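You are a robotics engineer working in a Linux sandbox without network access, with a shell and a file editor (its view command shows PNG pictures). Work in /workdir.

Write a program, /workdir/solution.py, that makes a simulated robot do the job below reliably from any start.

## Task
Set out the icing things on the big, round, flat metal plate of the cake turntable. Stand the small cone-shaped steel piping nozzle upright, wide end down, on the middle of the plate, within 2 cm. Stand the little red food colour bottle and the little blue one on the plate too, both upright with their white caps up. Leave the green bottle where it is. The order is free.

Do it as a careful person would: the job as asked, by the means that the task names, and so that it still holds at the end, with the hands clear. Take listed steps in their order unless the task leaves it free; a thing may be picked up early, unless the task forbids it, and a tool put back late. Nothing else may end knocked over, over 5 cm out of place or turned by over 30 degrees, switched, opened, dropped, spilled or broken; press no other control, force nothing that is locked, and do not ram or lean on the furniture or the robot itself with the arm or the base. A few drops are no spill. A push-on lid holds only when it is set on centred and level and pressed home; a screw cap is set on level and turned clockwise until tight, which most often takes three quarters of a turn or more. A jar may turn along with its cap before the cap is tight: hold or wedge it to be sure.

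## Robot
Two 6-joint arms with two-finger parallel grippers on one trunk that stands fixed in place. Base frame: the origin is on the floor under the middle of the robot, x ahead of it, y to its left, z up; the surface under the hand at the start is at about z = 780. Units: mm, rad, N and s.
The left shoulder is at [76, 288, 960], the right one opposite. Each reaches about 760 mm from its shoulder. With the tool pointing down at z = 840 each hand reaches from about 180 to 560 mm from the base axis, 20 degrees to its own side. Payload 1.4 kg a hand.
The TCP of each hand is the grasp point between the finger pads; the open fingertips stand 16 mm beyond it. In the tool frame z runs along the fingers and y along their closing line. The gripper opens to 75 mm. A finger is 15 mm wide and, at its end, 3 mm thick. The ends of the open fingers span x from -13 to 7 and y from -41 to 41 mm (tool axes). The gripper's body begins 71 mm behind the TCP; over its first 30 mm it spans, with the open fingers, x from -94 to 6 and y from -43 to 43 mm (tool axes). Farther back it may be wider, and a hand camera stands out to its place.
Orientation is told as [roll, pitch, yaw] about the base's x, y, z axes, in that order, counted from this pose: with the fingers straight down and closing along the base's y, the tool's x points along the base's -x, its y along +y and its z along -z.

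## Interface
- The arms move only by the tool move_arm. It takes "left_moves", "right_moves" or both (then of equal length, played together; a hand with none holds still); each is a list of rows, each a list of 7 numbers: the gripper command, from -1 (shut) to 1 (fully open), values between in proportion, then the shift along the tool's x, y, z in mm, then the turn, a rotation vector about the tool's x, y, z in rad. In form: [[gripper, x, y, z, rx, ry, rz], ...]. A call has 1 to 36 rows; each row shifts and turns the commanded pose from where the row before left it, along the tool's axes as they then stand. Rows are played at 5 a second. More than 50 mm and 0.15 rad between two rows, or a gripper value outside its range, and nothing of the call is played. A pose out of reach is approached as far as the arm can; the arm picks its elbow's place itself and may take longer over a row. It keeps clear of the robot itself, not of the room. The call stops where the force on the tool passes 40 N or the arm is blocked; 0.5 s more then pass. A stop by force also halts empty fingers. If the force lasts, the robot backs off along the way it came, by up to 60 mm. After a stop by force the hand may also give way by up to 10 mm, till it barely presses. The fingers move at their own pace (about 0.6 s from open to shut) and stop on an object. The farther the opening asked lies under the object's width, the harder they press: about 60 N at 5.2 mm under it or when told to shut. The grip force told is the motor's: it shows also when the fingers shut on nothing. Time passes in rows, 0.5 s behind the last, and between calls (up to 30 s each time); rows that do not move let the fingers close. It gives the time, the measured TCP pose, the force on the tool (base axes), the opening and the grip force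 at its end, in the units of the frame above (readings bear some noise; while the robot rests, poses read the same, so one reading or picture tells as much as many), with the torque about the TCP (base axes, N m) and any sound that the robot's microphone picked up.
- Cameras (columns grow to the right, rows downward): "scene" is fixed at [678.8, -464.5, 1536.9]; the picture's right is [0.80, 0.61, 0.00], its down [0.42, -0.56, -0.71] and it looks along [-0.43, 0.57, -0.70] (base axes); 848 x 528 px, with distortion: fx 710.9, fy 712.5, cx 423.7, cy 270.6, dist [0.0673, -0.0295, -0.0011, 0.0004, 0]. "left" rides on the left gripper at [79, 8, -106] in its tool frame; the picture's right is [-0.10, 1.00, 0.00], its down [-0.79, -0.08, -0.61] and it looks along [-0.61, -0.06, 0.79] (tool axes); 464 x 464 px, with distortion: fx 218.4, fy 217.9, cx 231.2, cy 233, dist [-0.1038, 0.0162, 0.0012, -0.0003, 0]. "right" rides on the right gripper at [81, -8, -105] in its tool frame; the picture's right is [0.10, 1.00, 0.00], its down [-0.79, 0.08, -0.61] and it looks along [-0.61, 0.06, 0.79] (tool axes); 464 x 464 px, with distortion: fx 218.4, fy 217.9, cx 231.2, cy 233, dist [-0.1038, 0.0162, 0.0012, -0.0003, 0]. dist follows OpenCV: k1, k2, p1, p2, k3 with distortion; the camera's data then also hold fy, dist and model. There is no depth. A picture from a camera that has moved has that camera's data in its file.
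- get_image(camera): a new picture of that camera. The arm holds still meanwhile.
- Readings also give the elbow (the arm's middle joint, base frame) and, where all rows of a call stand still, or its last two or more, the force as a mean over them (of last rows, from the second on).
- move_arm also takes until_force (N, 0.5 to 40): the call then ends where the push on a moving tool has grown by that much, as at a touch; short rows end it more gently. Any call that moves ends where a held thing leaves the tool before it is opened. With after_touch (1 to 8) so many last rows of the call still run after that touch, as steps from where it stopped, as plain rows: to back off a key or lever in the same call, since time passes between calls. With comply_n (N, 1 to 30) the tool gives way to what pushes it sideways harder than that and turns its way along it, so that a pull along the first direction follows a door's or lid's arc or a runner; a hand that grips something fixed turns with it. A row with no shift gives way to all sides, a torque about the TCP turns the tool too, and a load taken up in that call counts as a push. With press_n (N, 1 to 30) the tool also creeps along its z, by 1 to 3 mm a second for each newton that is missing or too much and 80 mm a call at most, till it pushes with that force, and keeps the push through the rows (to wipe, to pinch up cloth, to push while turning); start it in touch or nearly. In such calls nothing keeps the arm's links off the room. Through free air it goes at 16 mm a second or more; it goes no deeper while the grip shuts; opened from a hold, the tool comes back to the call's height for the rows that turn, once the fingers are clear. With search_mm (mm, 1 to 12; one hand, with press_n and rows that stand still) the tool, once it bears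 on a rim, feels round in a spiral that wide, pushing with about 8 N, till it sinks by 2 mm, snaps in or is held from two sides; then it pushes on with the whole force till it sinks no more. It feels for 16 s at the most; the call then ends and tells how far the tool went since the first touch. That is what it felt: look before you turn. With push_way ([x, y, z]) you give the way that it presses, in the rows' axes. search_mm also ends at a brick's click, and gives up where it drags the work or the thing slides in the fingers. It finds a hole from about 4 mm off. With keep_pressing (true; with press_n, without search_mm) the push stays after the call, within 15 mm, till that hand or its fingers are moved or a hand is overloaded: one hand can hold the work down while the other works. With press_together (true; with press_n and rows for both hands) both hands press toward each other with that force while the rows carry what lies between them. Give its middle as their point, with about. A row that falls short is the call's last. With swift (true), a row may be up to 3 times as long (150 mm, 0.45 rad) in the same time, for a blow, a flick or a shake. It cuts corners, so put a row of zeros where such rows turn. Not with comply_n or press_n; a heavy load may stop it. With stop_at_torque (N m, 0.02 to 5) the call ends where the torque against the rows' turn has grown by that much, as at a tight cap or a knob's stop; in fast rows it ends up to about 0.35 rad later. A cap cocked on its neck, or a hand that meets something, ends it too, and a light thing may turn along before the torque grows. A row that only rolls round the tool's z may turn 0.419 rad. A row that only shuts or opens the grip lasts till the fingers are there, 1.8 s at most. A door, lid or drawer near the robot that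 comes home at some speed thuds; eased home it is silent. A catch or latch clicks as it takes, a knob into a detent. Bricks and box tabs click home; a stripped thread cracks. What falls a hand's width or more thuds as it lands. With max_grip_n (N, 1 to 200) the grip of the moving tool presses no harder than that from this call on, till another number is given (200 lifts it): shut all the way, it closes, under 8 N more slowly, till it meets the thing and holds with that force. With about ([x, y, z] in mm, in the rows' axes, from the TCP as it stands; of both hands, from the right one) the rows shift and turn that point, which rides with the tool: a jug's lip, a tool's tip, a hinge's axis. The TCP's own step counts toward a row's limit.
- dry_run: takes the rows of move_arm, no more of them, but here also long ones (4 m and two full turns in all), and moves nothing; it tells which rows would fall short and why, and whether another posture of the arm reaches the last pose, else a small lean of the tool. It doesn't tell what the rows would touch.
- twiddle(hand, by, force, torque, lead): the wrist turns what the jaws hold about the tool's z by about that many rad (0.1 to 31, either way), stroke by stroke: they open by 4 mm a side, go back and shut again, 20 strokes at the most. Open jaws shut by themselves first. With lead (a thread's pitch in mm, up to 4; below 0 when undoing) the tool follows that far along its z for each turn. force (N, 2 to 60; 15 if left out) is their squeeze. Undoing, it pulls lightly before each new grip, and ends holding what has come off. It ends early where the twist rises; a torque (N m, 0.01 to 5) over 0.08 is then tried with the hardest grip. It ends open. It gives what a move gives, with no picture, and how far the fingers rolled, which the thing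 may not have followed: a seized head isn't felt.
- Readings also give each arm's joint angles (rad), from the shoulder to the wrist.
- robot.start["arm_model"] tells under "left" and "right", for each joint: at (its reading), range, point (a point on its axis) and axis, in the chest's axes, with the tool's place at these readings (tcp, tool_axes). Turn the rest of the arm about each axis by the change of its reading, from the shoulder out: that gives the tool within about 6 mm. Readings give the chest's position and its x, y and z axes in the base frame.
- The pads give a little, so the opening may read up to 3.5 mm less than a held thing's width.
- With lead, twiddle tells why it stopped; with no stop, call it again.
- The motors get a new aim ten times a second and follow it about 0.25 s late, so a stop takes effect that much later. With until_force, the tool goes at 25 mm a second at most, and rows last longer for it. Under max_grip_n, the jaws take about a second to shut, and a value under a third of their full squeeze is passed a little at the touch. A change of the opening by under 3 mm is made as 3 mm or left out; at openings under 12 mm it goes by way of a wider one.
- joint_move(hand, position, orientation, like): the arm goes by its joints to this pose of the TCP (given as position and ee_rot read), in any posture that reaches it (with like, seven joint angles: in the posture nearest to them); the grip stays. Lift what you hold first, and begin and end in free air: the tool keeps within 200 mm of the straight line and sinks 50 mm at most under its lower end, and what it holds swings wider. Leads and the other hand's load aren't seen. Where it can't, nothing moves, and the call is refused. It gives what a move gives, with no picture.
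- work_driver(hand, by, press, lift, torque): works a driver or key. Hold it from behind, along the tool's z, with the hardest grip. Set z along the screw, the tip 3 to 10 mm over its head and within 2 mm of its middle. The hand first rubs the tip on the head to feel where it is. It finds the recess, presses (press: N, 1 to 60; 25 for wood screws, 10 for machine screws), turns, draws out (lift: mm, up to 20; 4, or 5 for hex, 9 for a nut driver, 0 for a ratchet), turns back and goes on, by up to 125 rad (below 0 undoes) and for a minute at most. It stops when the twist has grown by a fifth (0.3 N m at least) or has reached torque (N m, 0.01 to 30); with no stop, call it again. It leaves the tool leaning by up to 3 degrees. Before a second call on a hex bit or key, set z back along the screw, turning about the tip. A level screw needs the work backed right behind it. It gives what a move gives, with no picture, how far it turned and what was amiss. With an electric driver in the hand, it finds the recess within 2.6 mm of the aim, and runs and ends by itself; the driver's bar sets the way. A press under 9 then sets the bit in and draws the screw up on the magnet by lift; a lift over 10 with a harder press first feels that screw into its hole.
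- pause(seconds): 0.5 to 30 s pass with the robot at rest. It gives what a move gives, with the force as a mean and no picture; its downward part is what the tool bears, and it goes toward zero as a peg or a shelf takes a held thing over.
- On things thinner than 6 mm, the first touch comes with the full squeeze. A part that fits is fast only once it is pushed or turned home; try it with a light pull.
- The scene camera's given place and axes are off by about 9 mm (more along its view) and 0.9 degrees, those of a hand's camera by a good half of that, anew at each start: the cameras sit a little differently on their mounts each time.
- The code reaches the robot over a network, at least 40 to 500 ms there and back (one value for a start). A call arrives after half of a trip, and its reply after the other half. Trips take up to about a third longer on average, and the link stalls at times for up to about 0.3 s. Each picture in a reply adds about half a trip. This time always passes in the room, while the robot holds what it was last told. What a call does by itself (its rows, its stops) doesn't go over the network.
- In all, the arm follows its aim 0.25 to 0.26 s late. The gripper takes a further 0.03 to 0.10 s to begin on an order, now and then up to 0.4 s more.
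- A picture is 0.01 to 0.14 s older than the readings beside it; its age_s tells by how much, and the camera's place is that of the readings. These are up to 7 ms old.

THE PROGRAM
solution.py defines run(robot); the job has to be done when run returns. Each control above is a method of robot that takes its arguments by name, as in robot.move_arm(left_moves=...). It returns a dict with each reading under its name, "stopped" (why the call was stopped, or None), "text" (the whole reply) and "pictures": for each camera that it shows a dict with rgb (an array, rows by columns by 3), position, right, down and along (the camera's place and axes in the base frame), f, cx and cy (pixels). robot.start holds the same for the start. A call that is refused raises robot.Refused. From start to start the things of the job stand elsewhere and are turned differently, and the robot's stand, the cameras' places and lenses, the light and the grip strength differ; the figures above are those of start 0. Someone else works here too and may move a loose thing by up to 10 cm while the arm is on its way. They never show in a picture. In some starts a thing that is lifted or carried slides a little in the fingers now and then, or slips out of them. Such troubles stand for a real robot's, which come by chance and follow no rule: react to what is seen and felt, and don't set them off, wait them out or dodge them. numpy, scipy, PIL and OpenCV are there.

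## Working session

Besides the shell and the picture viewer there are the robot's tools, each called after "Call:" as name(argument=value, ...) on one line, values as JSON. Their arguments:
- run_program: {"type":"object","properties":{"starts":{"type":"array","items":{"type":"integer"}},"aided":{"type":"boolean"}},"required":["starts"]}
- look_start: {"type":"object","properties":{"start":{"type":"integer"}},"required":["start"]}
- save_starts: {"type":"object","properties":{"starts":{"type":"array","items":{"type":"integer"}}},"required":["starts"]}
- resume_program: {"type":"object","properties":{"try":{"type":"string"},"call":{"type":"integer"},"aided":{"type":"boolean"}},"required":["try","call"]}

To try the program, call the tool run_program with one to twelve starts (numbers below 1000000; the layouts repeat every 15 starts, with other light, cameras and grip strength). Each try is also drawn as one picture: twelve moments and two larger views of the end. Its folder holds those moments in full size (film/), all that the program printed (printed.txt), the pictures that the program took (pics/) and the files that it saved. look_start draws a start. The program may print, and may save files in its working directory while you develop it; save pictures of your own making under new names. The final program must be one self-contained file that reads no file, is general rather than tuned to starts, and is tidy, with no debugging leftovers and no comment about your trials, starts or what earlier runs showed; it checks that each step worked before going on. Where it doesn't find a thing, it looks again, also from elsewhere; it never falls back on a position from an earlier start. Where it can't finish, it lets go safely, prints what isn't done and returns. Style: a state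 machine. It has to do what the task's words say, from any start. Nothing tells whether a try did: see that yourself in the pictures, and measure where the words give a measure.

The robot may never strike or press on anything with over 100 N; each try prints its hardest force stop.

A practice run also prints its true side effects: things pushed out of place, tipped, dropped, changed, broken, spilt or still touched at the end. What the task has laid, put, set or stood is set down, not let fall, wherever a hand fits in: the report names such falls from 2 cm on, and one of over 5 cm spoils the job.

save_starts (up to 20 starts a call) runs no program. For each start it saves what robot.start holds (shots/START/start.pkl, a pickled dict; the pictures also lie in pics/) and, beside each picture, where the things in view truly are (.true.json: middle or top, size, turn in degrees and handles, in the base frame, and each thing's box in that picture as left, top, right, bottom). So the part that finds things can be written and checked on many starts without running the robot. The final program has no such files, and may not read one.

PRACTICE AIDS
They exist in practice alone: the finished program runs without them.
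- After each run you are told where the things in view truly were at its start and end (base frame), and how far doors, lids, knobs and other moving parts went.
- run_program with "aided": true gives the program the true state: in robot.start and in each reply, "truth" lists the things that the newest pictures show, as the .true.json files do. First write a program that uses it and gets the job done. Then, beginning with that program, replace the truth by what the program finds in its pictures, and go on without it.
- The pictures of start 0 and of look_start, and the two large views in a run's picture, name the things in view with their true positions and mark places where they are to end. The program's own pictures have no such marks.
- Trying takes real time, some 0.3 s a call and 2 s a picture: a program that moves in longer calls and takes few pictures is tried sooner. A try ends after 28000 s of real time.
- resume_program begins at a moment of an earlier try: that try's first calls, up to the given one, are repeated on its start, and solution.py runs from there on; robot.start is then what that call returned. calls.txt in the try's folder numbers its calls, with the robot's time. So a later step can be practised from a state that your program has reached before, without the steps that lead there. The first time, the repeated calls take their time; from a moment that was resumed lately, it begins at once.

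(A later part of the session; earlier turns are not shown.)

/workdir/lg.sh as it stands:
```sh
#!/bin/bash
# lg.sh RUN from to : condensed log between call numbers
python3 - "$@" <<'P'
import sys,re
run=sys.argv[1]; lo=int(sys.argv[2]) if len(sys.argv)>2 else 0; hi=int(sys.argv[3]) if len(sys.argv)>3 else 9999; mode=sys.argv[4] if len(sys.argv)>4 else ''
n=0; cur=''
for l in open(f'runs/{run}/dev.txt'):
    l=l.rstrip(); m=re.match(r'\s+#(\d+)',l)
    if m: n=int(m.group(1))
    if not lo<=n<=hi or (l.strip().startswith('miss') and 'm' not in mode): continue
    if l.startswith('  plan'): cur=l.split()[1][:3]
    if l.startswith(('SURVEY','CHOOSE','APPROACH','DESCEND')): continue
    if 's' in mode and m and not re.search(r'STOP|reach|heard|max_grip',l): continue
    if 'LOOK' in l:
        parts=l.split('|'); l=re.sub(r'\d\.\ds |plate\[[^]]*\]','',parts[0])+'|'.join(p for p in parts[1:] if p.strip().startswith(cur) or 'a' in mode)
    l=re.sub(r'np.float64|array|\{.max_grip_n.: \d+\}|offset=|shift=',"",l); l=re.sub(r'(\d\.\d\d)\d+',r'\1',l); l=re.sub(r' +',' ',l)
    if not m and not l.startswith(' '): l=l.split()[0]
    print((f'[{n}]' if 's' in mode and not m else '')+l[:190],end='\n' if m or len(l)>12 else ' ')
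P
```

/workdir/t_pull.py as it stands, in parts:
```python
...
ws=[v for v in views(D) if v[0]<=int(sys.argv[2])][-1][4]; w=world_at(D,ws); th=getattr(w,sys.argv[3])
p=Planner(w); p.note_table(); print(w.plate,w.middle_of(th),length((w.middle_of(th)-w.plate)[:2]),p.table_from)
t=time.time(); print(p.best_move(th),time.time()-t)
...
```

View /workdir/runs/039_start112/film.png

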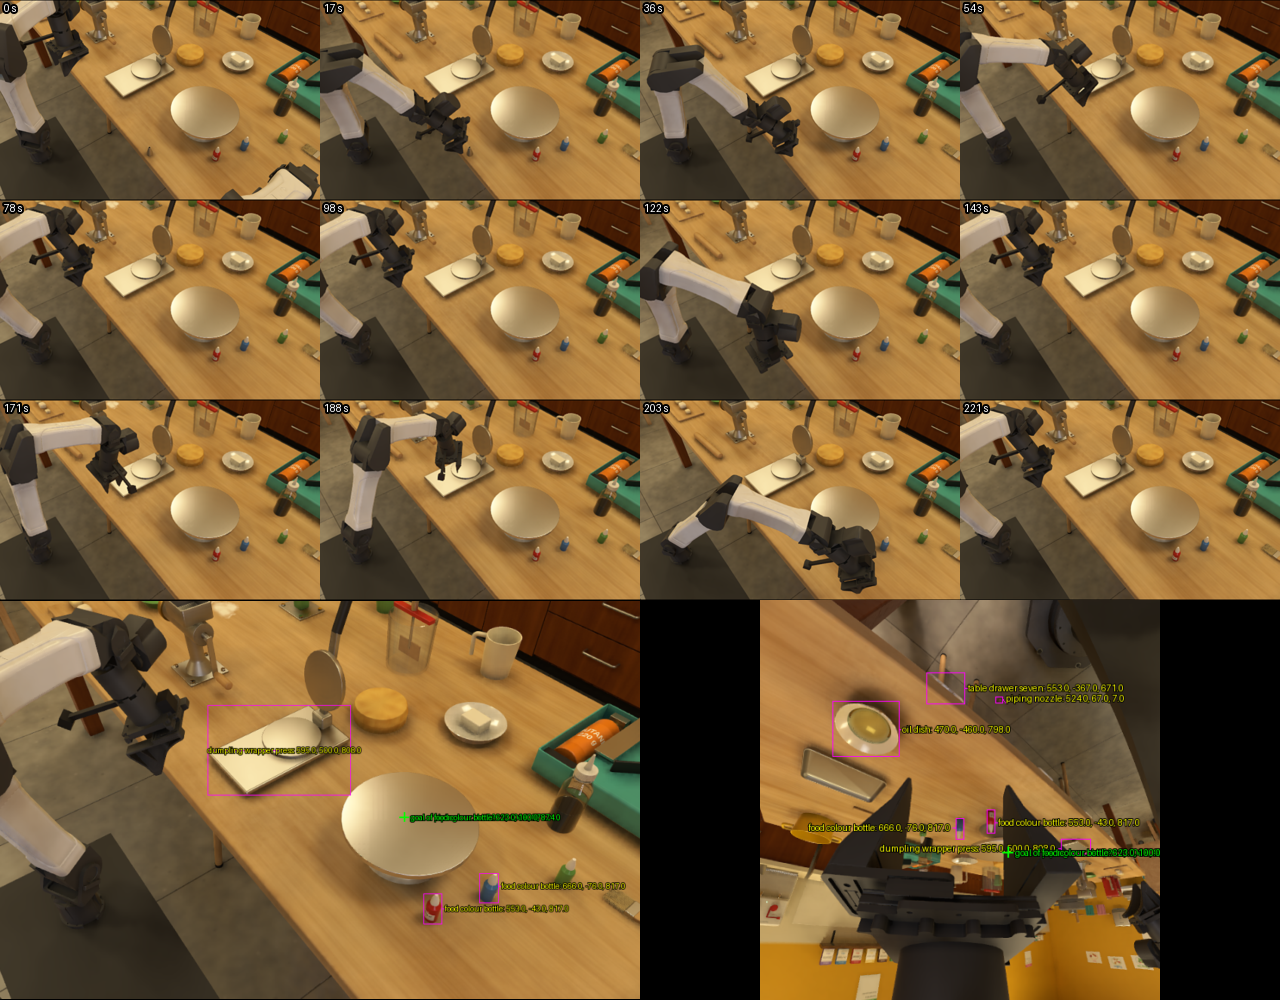

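```bash
cd /workdir; for r in 154 4 137 69; do echo "== $r"; grep -v "miss " runs/039_start$r/dev.txt | grep -B3 -A7 -m1 -E "STOP" | sed -e 's/the commanded pose is now the measured one//' -e 's/stopped in//' -e 's/(left hand): the held thing//' -e 's/plate\[[^]]*\] err\[[^]]*\]//' | tr -s ' ' | cut -c1-220; done;  ./lg.sh 039_start69 222 250 | cut -c1-200
```

```text
== 154
CARRY piping nozzle
 #39 t74 l rows22 g-1.00 pos[467.1 230.4 949.3] F[ 7. -1.4 2. ] gap21.1 gf18.8 T[470. 231. 945.] 1
 #40 LOOK scene 0.1s [0.92, 0.67, 0.74, 0.71] | red+3 st [331.7 219.6 0. ] err[-10.3 3.6 0. ] tilt0 | blu+6 st [545.1 -4.4 0. ] err[-8.9 1.6 0. ] tilt0 | gre+6 st [642.1 -6.2 0. ] err[-7.9 1.8 0. ] tilt0 | pip-5 he [ -1.
 #41 t77 l rows2 g-1.00 pos[468.1 229.3 936.1] F[1.9 0.2 1.1] gap0.0 gf23.7 STOP row 2 left the tool; T[468. 232. 895.] 1
 PRINT CARRY: row 2 left the tool; 
RECOVER piping nozzle
 #42 t78 l rows1 g-1.00 pos[468.1 229.3 936.1] F[2.2 0.3 1.4] gap0.0 gf23.7 STOP row 1 left the tool; T[468. 232. 895.] 1
 PRINT the piping nozzle has slipped out of the fingers
 #43 t79 l rows2 g0.33 {'max_grip_n': 20} pos[468.1 229.3 936. ] F[-0.2 -0.2 -0.4] gap49.6 gf0.0 
 #44 LOOK left 2.0s [0.84, 0.81, 0.85, 0.85] | blu+7 st [545.4 -4. 0. ] err[-8.6 2. 0. ] tilt0 | gre+7 st [642.4 -5.8 0. ] err[-7.6 2.2 0. ] tilt0 | pip+1 st [458.1 236.5 0. ] err[-9.9 4.5 0.2] tilt0
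 #45 LOOK scene 0.3s [0.92, 0.69, 0.73, 0.73] | red+4 st [331.8 219.9 0. ] err[-10.2 3.9 0. ] tilt0 | blu+8 st [545.4 -4.1 0. ] err[-8.6 1.9 0. ] tilt0 | gre+8 st [642.4 -5.8 0. ] err[-7.6 2.2 0. ] tilt0 | pip-1 st [458.
== 4
 #67 t131 l rows22 g-1.00 pos[469.4 232.8 947.4] F[ 5.2 -0.5 0.9] gap22.5 gf17.1 T[470. 233. 946.] 1
 #68 LOOK scene 0.2s [0.9, 0.73] | red+7 st [331.4 217.4 0. ] err[-10.6 1.4 0. ] tilt0 | pip-5 he [ 0.1 21.6 -168.8]
 #69 t133 l rows2 g-1.00 pos[469. 230.9 931.2] F[ 5.3 -1.5 0.6] gap22.5 gf15.9 T[470. 233. 931.] 0
 #70 t135 l rows2 g-1.00 pos[468.4 229.7 914.5] F[-4.9 0.8 -0.7] gap7.1 gf37.8 STOP row 2 left the tool; T[484. 228. 895.] 0
 PRINT CARRY: row 2 left the tool; 
RECOVER piping nozzle
 #71 t136 l rows1 g-1.00 pos[468.4 229.5 914.7] F[-1.5 -0.7 0.2] gap7.1 gf37.7 T[484. 228. 895.] 0
 PRINT the piping nozzle has slid in the fingers
CARRY piping nozzle
 #72 t141 l rows22 g-1.00 pos[469.1 230.5 953.3] F[ 5.4 -1.6 0.9] gap6.7 gf34.5 T[487. 226. 933.] 6
 #73 LOOK scene 0.1s [0.89, 0.73] | red+8 st [331.4 217.4 0. ] err[-10.6 1.4 0. ] tilt0 | pip-5 he [ 7.5 58.7 -168.8]
== 137
 #125 t181 l rows2 g-1.00 {'max_grip_n': 7} pos[467.1 54.7 895.6] F[-3.2 1.8 -0.8] gap20.1 gf6.5 
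 #126 t182 l rows2 g-1.00 pos[468. 54.8 910.5] F[-2.3 2.3 -2. ] gap20.1 gf6.4 T[471. 55. 910.] 2
CARRY piping nozzle
 #127 t185 l rows22 g-1.00 pos[475.8 52.1 969.2] F[-0.6 -0.6 0.6] gap0.0 gf33.1 STOP row 8 left the tool; T[460. 100. 881.] 100
 PRINT CARRY: row 8 left the tool; 
RECOVER piping nozzle
 #128 t186 l rows1 g-1.00 pos[475.8 52.1 969.1] F[0.5 0.7 0. ] gap0.0 gf33.1 T[460. 100. 881.] 100
 PRINT the piping nozzle has slipped out of the fingers
 #129 t187 l rows2 g0.33 {'max_grip_n': 20} pos[475.7 52. 969.1] F[ 0.1 -0.4 0.2] gap49.8 gf0.0 
 #130 LOOK left 1.5s [0.81, 0.69, 0.6] | red+17 st [366.6 -90.4 0. ] err[10.6 -0.4 0. ] tilt0 | blu+27 st [ 433. -188.6 0. ] err[13. -0.6 0. ] tilt0 | pip-0 None 
 #131 LOOK scene 0.5s [0.97, 0.65] | gre+14 st [ 665.1 -182.8 0. ] err[15.1 4.2 0. ] tilt0 | pip-0 None 
== 69
 #191 t263 l rows2 g-1.00 {'max_grip_n': 7} pos[482.4 151. 894.3] F[0.4 0.2 0.1] gap20.1 gf6.1 
 #192 t264 l rows2 g-1.00 pos[480.7 150.7 904.8] F[-1.2 0.7 -0.8] gap20.1 gf6.4 T[485. 149. 905.] 1
CARRY piping nozzle
 #193 t269 l rows22 g-1.00 pos[454.7 149.6 961.4] F[ 1.6 -1.8 0.9] gap9.2 gf0.0 STOP row 15 left the tool; T[510. 209. 881.] 100
 PRINT CARRY: row 15 left the tool; 
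RECOVER piping nozzle
 #194 t270 l rows1 g-1.00 pos[454.7 149.6 961.3] F[-0.8 1.1 -0.8] gap5.3 gf0.1 T[510. 209. 881.] 100
 PRINT the piping nozzle has slid in the fingers
CARRY piping nozzle
 #195 t275 l rows22 g-1.00 pos[457.1 150.5 999.6] F[ 5.7 -3.6 2.5] gap0.0 gf40.4 T[510. 209. 881.] 100
 #196 LOOK scene 0.1s [0.95, 0.81, 0.7] | blu+27 st [454. -46.5 0. ] err[ 1. -0.5 0. ] tilt0 | gre+18 st [670.9 -90.8 0. ] err[ 2.9 -0.8 0. ] tilt0 | pip-6 he [ 9.8 59.2 -163.5]
 #222 t323 l rows9 g1.00 pos[450.3 314.6 919.4] F[3.4 0.5 1.3] gap74.9 gf0.0
 #223 LOOK left [0.83, 0.72, 0.7] err[-0.1 0.8] red+4 st [ 356.9 -110.1 0. ] err[-0.1 -1.1 0. ] tilt0 | pip+1 ly [519.4 185.1 99.3] err[-1. 2.8 0.3] tilt100
 #224 t328 l rows11 g1.00 pos[460.8 202.3 970.3] F[ 4.2 -0.5 0.7] gap74.9 gf0.1
 #225 LOOK left [0.83, 0.85, 0.56] err[-0.1 0.8] gre+24 st [670.5 -90.6 0. ] err[ 2.5 -0.6 0. ] tilt0 | pip+2 ly [520.2 184.3 100.2] err[-0.5 1.9 0.3] tilt100
 plan piping nozzle lying left h20 op50 pitch -0.60 spin 0 -> Place(([0., 0., 0.]), yaw=(5.86))
 #226 t335 l rows24 g1.00 pos[515. 233.6 929.3] F[-8. -2. -1.1] gap74.9 gf0.0
 #227 LOOK left [0.94, 0.83] err[0. 0.8] pip+3 ly [520.8 184.1 99.8] err[0.2 1.7 0.3] tilt100
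 #228 t338 l rows2 g0.33 pos[513.6 232.6 928.5] F[-0.9 -0.3 0.3] gap51.5 gf0.1
 #229 LOOK left [0.94, 0.83] err[0. 0.9] pip+4 ly [520.9 184. 99.7] err[0.3 1.6 0.3] tilt100
ALIGN  #230 t339 l rows3 g0.33 pos[514.7 217.5 911.3] F[ 0.4 -0.9 1.3] gap51.5 gf0.1
 #231 t340 l rows3 g0.33 pos[516.5 207.1 895.4] F[0.7 1. 2. ] gap51.5 gf0.0
 #232 t341 l rows1 g0.33 pos[516.6 207.6 895.8] F[2.5 1.2 0.6] gap51.5 gf0.1
 #233 LOOK left [0.92, 0.81] err[0. 0.8] pip+5 ly [521. 184.1 99.8] err[0.4 1.7 0.3] tilt100
 #234 t343 l rows4 g0.33 pos[518.6 205.4 890.6] F[1.1 0.8 3.8] gap51.5 gf0.0
 #235 t344 l rows3 g0.33 pos[520.3 205.1 890.4] F[-1. 1.3 4.6] gap51.5 gf0.0
 #236 t345 l rows1 g0.33 pos[520.4 205.7 891.4] F[-4.6 -1.6 -1. ] gap51.5 gf0.0
GRASP  #237 t348 l rows2 g-1.00 pos[521.7 206.4 896.8] F[0.3 0.1 0. ] gap0.0 gf22.7 STOP stopped in row 1 (left hand): the held thing left the tool; the commanded pose is now the measured one
 PRINT GRASP: missed the piping nozzle
RECOVER  #238 t349 l rows1 g-1.00 pos[521.7 206.4 896.8] F[-0.6 -0.2 -0.1] gap0.0 gf22.0
 #239 t350 l rows2 g0.33 pos[521.7 206.5 896.8] F[1. 0.3 0.8] gap50.5 gf0.1
 #240 t352 l rows6 g0.33 pos[515.7 232.3 931. ] F[ 3. 1.3 -1.8] gap50.5 gf0.0
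 #241 LOOK left [0.94, 0.74] err[-0.2 0.9] pip+1 ly [524.3 149.5 49. ] err[-3. 4.3 0.3] tilt100
 #242 LOOK scene [0.94, 0.75, 0.8, 0.71] err[-0.2 0.9] pip-1 ly [524.3 149.5 49. ]
 #243 t362 l rows28 g0.33 pos[489.6 186.4 968.4] F[5.9 0.1 0.1] gap50.5 gf0.0
 #244 LOOK left [0.84, 0.85, 0.46] err[-0.2 0.9] pip+2 ly [524.3 149.8 49.2] err[-3. 4.6 0.3] tilt100
CHECK  #245 t374 l rows4 g0.33 pos[439.1 168.8 983. ] F[ 6.6 -1.9 3.1] gap50.5 gf0.1
 #246 LOOK left [0.86, 0.81, 0.7, 0.58] err[-0.1 0.9] pip+2 ly [524.1 149.9 49. ] err[-3.1 4.7 0.3] tilt100
FINISH  #247 t388 l rows15 g0.33 pos[ 283.1 400.6 1011. ] F[2.9 0.4 1.5] gap50.5 gf0.0
 PRINT not done: the piping nozzle hasn't been stood in its place
```

```bash
cd /workdir; sed -i 's/p.note_table(); //; s/,p.table_from)/)/; s/^p=Planner(w);/w.table.edge=float(sys.argv[4]); p=Planner(w);/' t_pull.py; python3 t_pull.py 039_start69 246 nozzle 308; grep -n -E "plan pip|PRINT|pip\+" runs/038_start154/dev.txt | sed -e 's/plate\[[^]]*\]//' | awk -F'|' '{print substr($1,1,150), $NF}' | tr -s ' ' | tail -22 | cut -c1-200
```

```text
[487.9 150.9 874. ] [537.9 165.7 881.3] 52.114115006244376
(None, None) 0.020990848541259766
470 [(np.float64(2.4), 'left', np.float64(75.0)), (np.float64(2.4), 'left', np.float64(75.0)), (np.float64(2.5), 'left', np.float64(75.0)), (np.float64(2.5), 'left', np.float64(75.0)), (np.float64(2.6), 'left', np.float64(75.0)), (np.float64(2.6), 'left', np.float64(75.0)), (np.float64(2.7), 'left', np.float64(75.0)), (np.float64(2.8), 'left', np.float64(75.0))] 1.7714192867279053
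87 [(np.float64(9.1), array([-45.,   0.]), np.float64(0.5)), (np.float64(9.3), array([-31.8, -31.8]), np.float64(0.5)), (np.float64(9.5), array([-77.9,  45. ]), np.float64(0.5)), (np.float64(9.6), array([-90.,   0.]), np.float64(0.5)), (np.float64(9.7), array([-77.9, -45. ]), np.float64(0.5)), (np.float64(9.9), array([-45. , -77.9]), np.float64(0.5)), (np.float64(10.3), array([-31.8,  31.8]), np.float64(1.0)), (np.float64(10.6), array([-77.9,  45. ]), np.float64(1.0))] 4.2702062129974365
Counter({(False, False, False): 259, (False, False, True): 72, (False, True, False): 15, (np.True_, True, False): 12, (np.True_, False, False): 2}) [True, True, True, True, True, True]
(None, None) 13.950084924697876
1: #0 LOOK scene 0.9s [0.89, 0.67, 0.69, 0.71] pip+1 st [337.3 163.6 0. ]
2: #0 LOOK left 0.1s [0.96, 0.86, 0.67, 0.7] pip+2 st [331. 155.5 0. ]
16: plan piping nozzle standing left h16 op50 pitch -0.20 spin 234 -> Place(offset=array([0., 0., 0.]), yaw=np.float64(4.607669225265029)) 16: plan piping nozzle standing left h16 op50 pitch -0.20 spi
20: #7 LOOK left 0.2s [0.98, 0.78] pip+3 st [326.5 150.7 0. ]
24: #9 LOOK left 0.1s [0.97, 0.76] pip+4 st [326.2 150.5 0. ]
31: #13 LOOK left 0.1s [0.69] pip+5 st [326.8 150.2 0. ]
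40: PRINT CARRY: stopped in row 9 (left hand): the held thing left the tool; the commanded pose is now the measured one 40: PRINT CARRY: stopped in row 9 (left hand): the held thing left the tool; the
43: PRINT the piping nozzle has slipped out of the fingers 43: PRINT the piping nozzle has slipped out of the fingers
156: #76 LOOK left 2.4s [0.88, 0.93, 0.77, 0.69] pip+1 ly [584.5 499.4 193.6]
200: #98 LOOK left 1.6s [0.82, 0.66, 0.73] pip+1 ly [367.6 243.4 259.6]
204: #100 LOOK left 0.2s [0.81, 0.84, 0.54] pip+2 ly [367.2 242.4 260.2]
207: plan piping nozzle lying left h39 op75.0 pitch -0.60 spin 0 -> Pull(shift=array([ -0., -140., 0.]), turn=np.float64(0.0)) 207: plan piping nozzle lying left h39 op75.0 pitch -0.60 spin 0 -> Pull(
214: #104 LOOK left 0.1s [0.92, 0.97, 0.69, 0.64] pip+3 ly [367.4 242.4 259.5]
263: #132 LOOK left 1.9s [0.83, 0.86, 0.82, 0.85, 0.65] pip+1 ly [362.9 247.1 270.1]
267: #134 LOOK left 1.8s [0.81, 0.81, 0.64] pip+1 ly [367.6 250.3 278.3]
271: #136 LOOK left 0.2s [0.75, 0.73, 0.41] pip+2 ly [367.6 249.8 278.9]
335: #167 LOOK left 0.1s [0.82, 0.79, 0.42] pip+1 ly [367.5 249.4 279. ]
339: #169 LOOK left 0.2s [0.77, 0.73, 0.44] pip+2 ly [367.6 249.3 279. ]
345: PRINT not done: the piping nozzle hasn't been stood in its place 345: PRINT not done: the piping nozzle hasn't been stood in its place
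```

```bash
cd /workdir && ls && wc -l src/*.py solution.py && cat build.sh && cat /tmp/ed.py
```

```text
base.py
build.sh
calib.pkl
calib0.py
calib1.py
col0.py
crops.py
dev.py
fing0.py
fing1.py
lg.sh
over.py
pics
prog.py
replay.py
resid.py
runs
sheet.py
shots
show.py
smoke.py
solution.py
src
src_v1
src_v2
src_v3
start0
t_aims.py
t_body.py
t_col.py
t_col2.py
t_col3.py
t_col4.py
t_col5.py
t_col6.py
t_creep.py
t_dry.py
t_edge.py
t_held.py
t_hole.py
t_hole2.py
t_init.py
t_lie.py
t_lie2.py
t_lieplan.py
t_map.py
t_moves.py
t_opts.py
t_opts2.py
t_plan.py
t_plan2.py
t_plan3.py
t_pull.py
t_rel.py
t_scene.py
t_sink.py
t_sync.py
t_vis0.py
t_wb.py
t_wb2.py
t_wb3.py
t_wood.py
v
vis0.py
    20 src/collect.py
    96 src/devlog.py
    25 src/dry.py
    11 src/exp1.py
    27 src/exp_force.py
    25 src/exp_slip.py
    26 src/fric.py
   315 src/p1.py
   784 src/p2.py
   421 src/p3.py
   484 src/p4.py
    59 src/topple.py
  2004 solution.py
  4297 total
#!/bin/bash
cd /workdir
cat src/p1.py src/p2.py src/p3.py src/p4.py > prog.py 2>/dev/null
cp prog.py solution.py
if [ -n "$1" ]; then cat src/$1 >> solution.py; echo "$2" >> solution.py; fi
def sub(f,a,b):
    s=open(f).read(); assert s.count(a)==1,(f,a,s.count(a)); open(f,'w').write(s.replace(a,b))
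```

```bash
cd /workdir && cat src/p3.py
```

```text
# ---------------------------------------------------------------- clearance

BEAM_LOW, BEAM_HIGH = np.array([-200.0, -430.0, 700.0]), np.array([170.0, 430.0, 862.0])
WANTED_SLACK = np.array([0.1, 0.1, 0.25, 0.1, 0.1, 0.1])
OVER_THINGS_Z = TABLE_Z + BOTTLE.height
# The grips themselves keep the fingertips off the floor, so these count as standing higher.
TIP_ALLOWANCE = 12.0 * np.r_[np.zeros(9 + len(BODY_RADII)), np.tile(FINGER_SKIN[:, 2] > -10, 2)]


def parked(hand):
    """The joint angles at which an arm waits, out of the other's way and facing the work."""
    side = SIDES[hand]
    return joint_angles(hand, Pose((280, 400 * side, 1010), tool_axes(-0.6 * side, 0.35)))


def robot_balls(hand):
    """Groups of balls that cover this arm's own base, and the other arm as it is parked."""
    other = OTHER_HAND[hand]
    centres, radii = arm_balls(other, parked(other), FULL_GAP)
    bases = [arm_base(side) - depth * UP for side in SIDES for depth in (0, 30, 60, 90)]
    return [(bases, np.full(8, 66.0)),
            (np.r_[np.linspace(arm_base(other), centres[0], 5), centres[:9]], np.full(14, 52.0)),
            (tool_pose(other, parked(other))([(-20, 0, -70)]), [130.0])]


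def between(hand, a, b, shift, turn):
    """Joint angles on the straight way from a to b, with the tool's steps about this small."""
    poses = [tool_pose(hand, q) for q in np.linspace(a, b, 5)]
    count = 4 * max(max(length(p.p - n.p) / shift, length(p.turn_to(n)) / turn)
                    for p, n in zip(poses, poses[1:]))
    return list(np.linspace(a, b, max(1, math.ceil(count)) + 1)[1:])


class Room:
    """What an arm has to keep clear of: table, turntable, robot and resting things."""

    def __init__(self, world, hand, without=None, extra=()):
        self.hand, self.plate, self.errors = hand, world.plate, world.joint_errors(hand)
        self.table, self.shunned = world.table, world.shunned
        things = [world.balls_of(thing) for thing in world.resting() if thing is not without]
        balls = [*robot_balls(hand), *things, *extra]
        self.centres, self.radii = (np.concatenate(part) for part in zip(*balls))
        self.groups = np.cumsum([0] + [len(radii) for _, radii in balls[:-1]])

    def clearances(self, centres, radii, table=TABLE_Z, allowance=0):
        """How far these balls keep from the table, the plate, its foot, and each other obstacle."""
        out, z = length(centres[:, :2] - self.plate[:2]), centres[:, 2] + allowance
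        discs = [box_distance(out - radius, np.maximum(low - z, z - high))
                 for radius, low, high in TURNTABLE_DISCS]
        beam = box_distance(*np.maximum(BEAM_LOW - centres, centres - BEAM_HIGH).T)
        fixed = np.array([z - table, discs[0], np.min(discs[1:], axis=0), beam]) - radii
        apart = np.min(cdist(self.centres, centres) - radii, axis=1) - self.radii
        return np.r_[fixed.min(axis=1), np.minimum.reduceat(apart, self.groups)]

    def arm_clearances(self, q, gap, load=None, table=TABLE_Z):
        """The same for the arm, with a load of balls in tool axes."""
        centres, radii = arm_balls(self.hand, q, gap)
        if load:
            centres = np.r_[centres, tool_pose(self.hand, q)(load[0])]
            radii = np.r_[radii, load[1]]
        return self.clearances(centres, radii, table)

    def is_open(self, q, gap, load=None, margin=12):
        """Whether the arm is clear of all, and higher than anything that stands on the table."""
        return self.arm_clearances(q, gap, load, table=OVER_THINGS_Z).min() > margin

    def slack(self, q):
        """How far each joint is from the end of its range; the elbow's ends at full stretch."""
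        return np.minimum(q - self.errors - JOINT_LOW, JOINT_HIGH - q + self.errors)

    def reach(self, pose, slack):
        """The joint angles for a tool pose, or None where they would leave less slack."""
        q = joint_angles(self.hand, pose)
        return None if q is None or self.slack(q).min() < slack else q

    def cost(self, pose, gap, least=4):
        """How awkward and how tight it is to have the tool at this pose."""
        q = self.reach(pose, 0.05 if least else 0.01)
        if q is None:
            return math.inf
        clearances = self.clearances(*arm_balls(self.hand, q, gap), allowance=TIP_ALLOWANCE)
        if clearances.min() < least:
            return math.inf
        tightness = np.exp(-clearances / 7)
        return (3 * tightness[0] + 10 * tightness[1:].sum()
                + 3 * np.exp(-self.slack(q) / WANTED_SLACK).sum()
                + 0.15 * q[5] ** 2 + 0.5 * (q[4] - math.pi / 2) ** 2 + self.risk(pose, gap))

    def risk(self, pose, gap):
        """The part of the cost that is for clutter near a pose, and for earlier trouble there."""
        return (20 * math.exp(-max(self.table.clearance(*hand_balls(pose, gap)), 0) / 15)
                + 6 * sum(pose.distance(shunned) < 20 for shunned in self.shunned))

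    def way_in_cost(self, pose, opening):
        """Of coming up to a pose with open fingers, or of leaving it."""
        worst = 0
        for way in (0, STAND_OFF / 2, STAND_OFF):
            if worst < math.inf:
                worst = max(worst, self.cost(pose.backed_off(way), opening))
        return worst

    def moved(self, q, shift):
        """Joint angles with the tool shifted; it leans outward where the arm is at its end."""
        pose, swing = tool_pose(self.hand, q), rot_z(-SIDES[self.hand] * q[0])
        for lean in np.arange(0, 0.8, 0.04):
            moved = self.reach(Pose(pose.p + shift, swing @ rot_y(-lean) @ swing.T @ pose.R), 0.02)
            if moved is not None:
                return moved
        return None

    def ladder(self, q, gap, load):
        """Joint angles that lead up step by step, and round the plate's rim if it is in the way."""
        rungs, clearances = [q], self.arm_clearances(q, gap, load)
        while len(rungs) < 18:
            out = heading(azimuth(tool_pose(self.hand, rungs[-1]).p - self.plate))
            shifts = 15 * UP, 8 * UP + 10 * out, 10 * out
            for margin, shift in itertools.product((14, 9, 5), shifts):
                rung = self.moved(rungs[-1], shift)
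                if rung is not None:
                    there = self.arm_clearances(rung, gap, load)
                    if np.all(there > np.minimum(margin, clearances - 0.5)):
                        break
            else:
                break
            rungs.append(rung)
            clearances = there
        return rungs

    def levelled(self, way):
        """The same way with the tool turned so that its load doesn't swing over, or None."""
        poses, levelled = [tool_pose(self.hand, q) for q in way], way[:1]
        ups = np.linspace(UP @ poses[0].R, UP @ poses[-1].R, len(way))
        for pose, up in zip(poses[1:], ups[1:]):
            turn = Rotation.align_vectors([UP], [pose.R @ up])[0].as_matrix()
            q = self.reach(Pose(pose.p, turn @ pose.R), 0.01)
            if q is None or length(q - levelled[-1]) > 0.4:
                return None
            levelled.append(q)
        return levelled

    def route(self, start, goal, gap, load=None):
        """Two lists of joint angles to go through: up and across above all things, then down."""
        def is_clear(q):
            return self.is_open(q, gap, load, margin)

        up, down = self.ladder(start, gap, load), self.ladder(goal, gap, load)
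        step = 18 if load else 26
        for margin, detour in itertools.product((24, 12), ([], [parked(self.hand)])):
            ends = [[k for k, q in enumerate(rungs) if is_clear(q)][::2] for rungs in (up, down)]
            for i, j in sorted(itertools.product(*ends), key=sum):
                vias = [up[i], *detour, down[j]]
                plain = vias[:1] + [q for a, b in zip(vias, vias[1:])
                                    for q in between(self.hand, a, b, step, 0.09)]
                for across in (load and self.levelled(plain), plain):
                    if across and all(map(is_clear, across)):
                        return (up[:i] + across)[1:], down[:j][::-1]
        return None


# ---------------------------------------------------------------- planning

PITCHES = np.arange(-0.8, 1.21, 0.1)
LYING_PITCHES = (-0.6, -0.52, -0.44, -0.34, 0.55, 0.65, 0.73, 0.8)
YAWS = np.arange(60) * 2 * np.pi / 60
STAND_OFF = 45.0                        # from where the hand comes in along its fingers
OVER_PLACE = 20.0                       # from where a thing is lowered
OVER_FLOOR = 3.0                        # of the fingertips at a lying thing, before they touch down
FROM_EDGE = 35.0                        # of the table, for a thing that is left on it
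BOTTLE_RING = 68.0                      # from the middle of the plate
PULL_SHIFTS = np.r_[[(0, 0, 0)], 45 * ring(8), 90 * ring(12), 140 * ring(16), 190 * ring(16)]
SIGHT = np.array([-0.42, 0.0, 0.91])    # past the fingers, from the camera, in tool axes


@dataclass
class Grip:
    hand: str
    held: Pose          # of the thing's base, in tool axes
    width: float
    opening: float
    spin: float = 0.0   # of the hand round the thing's axis, when it takes it

    def tool_at(self, pose):
        """The tool's pose for taking a thing that has this pose."""
        return pose @ Pose((0, 0, 0), rot_z(self.spin)) @ self.held.inverse()


@dataclass
class Place:
    offset: np.ndarray  # from the middle of the plate's top
    yaw: float


@dataclass
class Pull:
    """Of a lying thing along its floor: first the shift, then the turn about its middle."""
    shift: np.ndarray
    turn: float

    def poses(self, start, middle):
        """The tool's poses on the way."""
        shifted = start.shifted(self.shift)
        pivot = Pose(middle + self.shift)
        turns = np.linspace(0, self.turn, 2 + int(abs(self.turn) / 0.15))[1:]
        return start.steps_to(shifted, 15, 1) + [
            pivot @ Pose((0, 0, 0), rot_z(turn)) @ pivot.inverse() @ shifted for turn in turns]


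def lying_hold(shape, height, yaw, pitch):
    """A lying thing's pose in the axes of a tool that has come down on it at this height."""
    axes = tool_axes(yaw, pitch)
    corners = TIP_CORNERS @ axes.T
    place = (height, 0, OVER_FLOOR) - np.r_[corners.mean(axis=0)[:2], corners[:, 2].min()]
    return Pose(place, axes).inverse() @ shape.lying_pose(np.zeros(3), 0)


class Planner:
    def __init__(self, world):
        self.world = world

    def taking_pose(self, thing, grip):
        return grip.tool_at(self.world.pose_of(thing))

    def setting_pose(self, place, held):
        return Pose(self.world.plate + place.offset, rot_z(place.yaw)) @ held.inverse()

    def first_lift(self, thing):
        """How far a thing may be lifted straight up."""
        centres, radii = self.world.balls_of(thing)
        near_rim = length(centres[:, :2] - self.world.plate[:2]) < PLATE_RADIUS + radii + 6
        if thing.floor == PLATE_Z or not near_rim.any():
            return 14
        return min(14, (PLATE_UNDERSIDE_Z - np.max((centres[:, 2] + radii)[near_rim])) * 0.6)

    def plan(self, thing):
        """The grip for a thing's next move, and its place or its pull; or None for both."""
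        grip, place = self.best_move(thing)
        if thing.posture == "lying" and (not grip or self._risk(thing, grip) > 15):
            straddle, pull = self.best_pull(thing)
            if pull:
                return straddle, pull
        return grip, place

    def _risk(self, thing, grip):
        return Room(self.world, grip.hand).risk(self.taking_pose(thing, grip), grip.opening)

    def best_move(self, thing):
        """The grip and the place with which a thing is best moved."""
        best = math.inf, None, None
        takings = [self._best_taking(thing, *hold) for hold in self._holds(thing)]
        for taking, grip in sorted(takings, key=lambda option: option[0]):
            if taking + 2 >= best[0]:
                break
            setting, place = self.best_place(thing, grip, best[0] - taking)
            if place and self._has_routes(thing, grip, place):
                best = taking + setting, grip, place
        return best[1:]

    def best_place(self, thing, grip, bound=math.inf):
        """The cost and the place where a thing in this grip is best stood down."""
        best, emptied = (bound, None), Room(self.world, grip.hand, without=thing)
        for dislike, offset in self._spots(thing):
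            stood = thing.shape.balls_at(Pose(self.world.plate + offset))
            apart = emptied.clearances(*stood)[3:].min()
            if apart < 25 or dislike + 20 / apart >= best[0]:
                continue
            dislike += 20 / apart
            room = Room(self.world, grip.hand, without=thing, extra=[stood])
            for yaw in YAWS[::2]:
                pose = self.setting_pose(Place(offset, yaw), grip.held)
                if dislike + room.cost(pose, grip.opening) < best[0]:
                    cost = dislike + max(room.way_in_cost(pose, grip.opening),
                                         emptied.cost(pose.shifted(OVER_PLACE * UP), grip.width))
                    if cost < best[0]:
                        best = cost, Place(offset, yaw)
        return best

    def _spots(self, thing):
        """Where a thing may be stood, from the middle of the plate's top, and how little each
        is liked: its goals, then stopovers on the plate or the table, to be taken anew."""
        world, origin = self.world, self.world.expected_place(thing)
        goals = [np.zeros(3)] if thing is world.nozzle else BOTTLE_RING * ring(12)
        on_table = [offset for offset in 210 * ring(12) + (TABLE_Z - PLATE_Z) * UP
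                    if world.table.edge + FROM_EDGE - world.plate[0] < offset[0] < 50]
        waiting = [world.pose_of(other).p for other in world.resting()
                   if other is not thing and other.floor == TABLE_Z]
        kinds = [(0, goals), (10, 96 * ring(12)), (13, on_table)]
        stopped_over = thing.posture == "standing" and thing.floor == PLATE_Z
        for dislike, offsets in kinds[:1] if stopped_over else kinds:
            for offset in offsets:
                spot = world.plate + offset
                in_the_way = sum(12 * math.exp(-length((spot - p)[:2]) / 45) for p in waiting)
                if not dislike or thing.posture != "standing" or length(spot - origin) > 40:
                    yield dislike + in_the_way + length(spot - origin) / 250, offset

    @staticmethod
    def _holds(thing):
        """The ways in which a thing may sit in a hand: how little each is liked, the grip,
        and the openings and spins that it may be taken with."""
        shape = thing.shape
        if thing.posture == "standing":
            for hand, (height, dislike, openings), pitch in itertools.product(
                    SIDES, shape.grips, PITCHES):
                axes = tool_axes(0, pitch)
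                held = Pose(height * UP - axes @ PAD, axes).inverse()
                grip = Grip(hand, held, shape.width_at(height - PAD[2]), openings[0])
                yield dislike + (pitch - 0.35) ** 2, grip, openings, YAWS
            return
        openings = shape.grips[0][2]
        for hand, height, pitch in itertools.product(SIDES, shape.lying_grips, LYING_PITCHES):
            spin = math.pi * (pitch > 0)    # so that the fingers point at the base
            held = lying_hold(shape, height, spin, pitch) @ Pose((0, 0, 0), rot_z(spin))
            grip = Grip(hand, held, shape.width_at(height - 5), openings[0], spin)
            yield 0, grip, openings, [spin]

    def _best_taking(self, thing, dislike, hold, openings, spins):
        """The cost and the grip with which a thing is best taken into this hold."""
        best, room = (math.inf, None), Room(self.world, hold.hand)
        emptied = Room(self.world, hold.hand, without=thing)
        for opening in openings:
            for spin in spins:
                grip = replace(hold, opening=opening, spin=spin)
                pose = self.taking_pose(thing, grip)
                if room.cost(pose, opening) < best[0]:
                    cost = (max(room.way_in_cost(pose, opening), emptied.cost(pose, grip.width))
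                            + 4 * self._unseen(thing, pose))
                    if cost < best[0]:
                        best = cost, grip
            if best[0] < 4:
                break
        return best[0] + dislike, best[1]

    def _unseen(self, thing, pose):
        """The share of a thing that is hidden from a hand that comes up to this pose."""
        camera = pose.backed_off(STAND_OFF / 2)(CAMERA_PLACE)
        return self.world.hidden(thing, self.world.balls_of(thing)[0], camera).mean()

    def _can_come_up(self, thing, grip):
        before = joint_angles(grip.hand, self.taking_pose(thing, grip).backed_off(STAND_OFF))
        return Room(self.world, grip.hand).route(parked(grip.hand), before, grip.opening)

    def _has_routes(self, thing, grip, place):
        lifted, over = (joint_angles(grip.hand, pose) for pose in (
            self.taking_pose(thing, grip).shifted(self.first_lift(thing) * UP),
            self.setting_pose(place, grip.held).shifted(OVER_PLACE * UP)))
        return (lifted is not None and self._can_come_up(thing, grip)
                and Room(self.world, grip.hand, without=thing).route(
                    lifted, over, grip.width, thing.shape.balls_at(grip.held)))

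    def best_pull(self, thing):
        """The grip and the pull that bring a lying thing to where it can be stood up."""
        middle, (centres, radii) = self.world.middle_of(thing), self.world.balls_of(thing)
        options = [(taking + pulling, grip, pull) for (taking, grip), (pulling, pull)
                   in itertools.product(self._straddles(thing)[:24], self._pulls(thing))]
        for _, grip, pull in sorted(options, key=lambda option: option[0]):
            room, start = Room(self.world, grip.hand, without=thing), self.taking_pose(thing, grip)
            load = start.inverse()(centres)
            least = np.minimum(room.clearances(centres, radii)[2:] - 1, 10)
            poses = pull.poses(start, middle)
            if (room.way_in_cost(poses[-1], grip.opening) < 20
                    and all(room.cost(pose, 30) < math.inf
                            and np.all(room.clearances(pose(load), radii)[2:] > least)
                            for pose in poses)
                    and self._can_come_up(thing, grip)):
                return grip, pull
        return None, None

    def _straddles(self, thing):
        """Grips that get a lying thing between the fingers, also askew, the best first."""
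        options = []
        for hand in SIDES:
            room, emptied = Room(self.world, hand), Room(self.world, hand, without=thing)
            for share, yaw, pitch, opening in grid((0.2, 0.35, 0.5, 0.65, 0.85), YAWS[::2],
                                                   (-0.6, -0.45, -0.2, 0.1, 0.4, 0.6, 0.8),
                                                   (40, 56, 75)):
                held = lying_hold(thing.shape, share * thing.shape.height, yaw, pitch)
                grip = Grip(hand, held, 0, opening)
                pose = self.taking_pose(thing, grip)
                cost = room.way_in_cost(pose, opening)
                if cost < math.inf and emptied.cost(pose, 15) < math.inf:
                    cost += 5 * abs(math.sin(yaw)) + 3 * abs(share - 0.4)
                    options.append((cost + 2 * self._unseen(thing, pose), grip))
        return sorted(options, key=lambda option: option[0])

    def _pulls(self, thing):
        """Pulls into the open, with the cost of standing the thing up after each, best first."""
        rooms = {hand: Room(self.world, hand, without=thing) for hand in SIDES}
        settings = [(self.best_place(thing, grip)[0], grip) for _, grip, _, _ in self._holds(thing)]
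        middle, options = self.world.middle_of(thing), []
        for shift in PULL_SHIFTS:
            off_centre = length((middle + shift - self.world.plate)[:2])
            if (off_centre > 70 if thing.floor == PLATE_Z else off_centre < 175
                    or middle[0] + shift[0] < min(middle[0], self.world.table.edge + FROM_EDGE)):
                continue
            for turn in np.arange(-6, 7) * np.pi / 6:
                pull = Pull(shift, turn)
                pose = pull.poses(self.world.pose_of(thing), middle)[-1]
                cost = min((setting + rooms[grip.hand].way_in_cost(grip.tool_at(pose), grip.opening)
                            for setting, grip in settings if setting < 30), default=math.inf)
                if length(shift) > 50 or cost < 30 and (turn or shift.any()):
                    options.append((min(cost, 30) + length(shift) / 60 + abs(turn), pull))
        return sorted(options, key=lambda option: option[0])

    def viewpoints(self, target, thing):
        """Hands and joint angles for a clear look at a thing at this point, the best first."""
        options = []
        for hand in SIDES:
            room = Room(self.world, hand)
            for yaw, pitch, distance in grid(YAWS[::4], (-0.2, 0.1, 0.4, 0.7), (230, 290, 370)):
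                axes = tool_axes(yaw, pitch)
                pose = Pose(target - axes @ (CAMERA_PLACE + distance * SIGHT), axes)
                cost, offset = room.cost(pose, FULL_GAP, least=30), pose.p - self.world.plate
                if cost == math.inf or length(offset[:2]) > (380 if offset[0] < 30 else 130):
                    continue    # what stands behind the turntable isn't known
                q, around = joint_angles(hand, pose), target + 15 * ring(6)
                if room.is_open(q, FULL_GAP, margin=30):
                    hidden = self.world.hidden(thing, around, pose(CAMERA_PLACE)).mean()
                    if hidden < 0.6:
                        cost += 10 * hidden + distance / 200 + (pitch - 0.3) ** 2
                        options.append((cost, hand, q))
        return sorted(options, key=lambda option: option[0])
```

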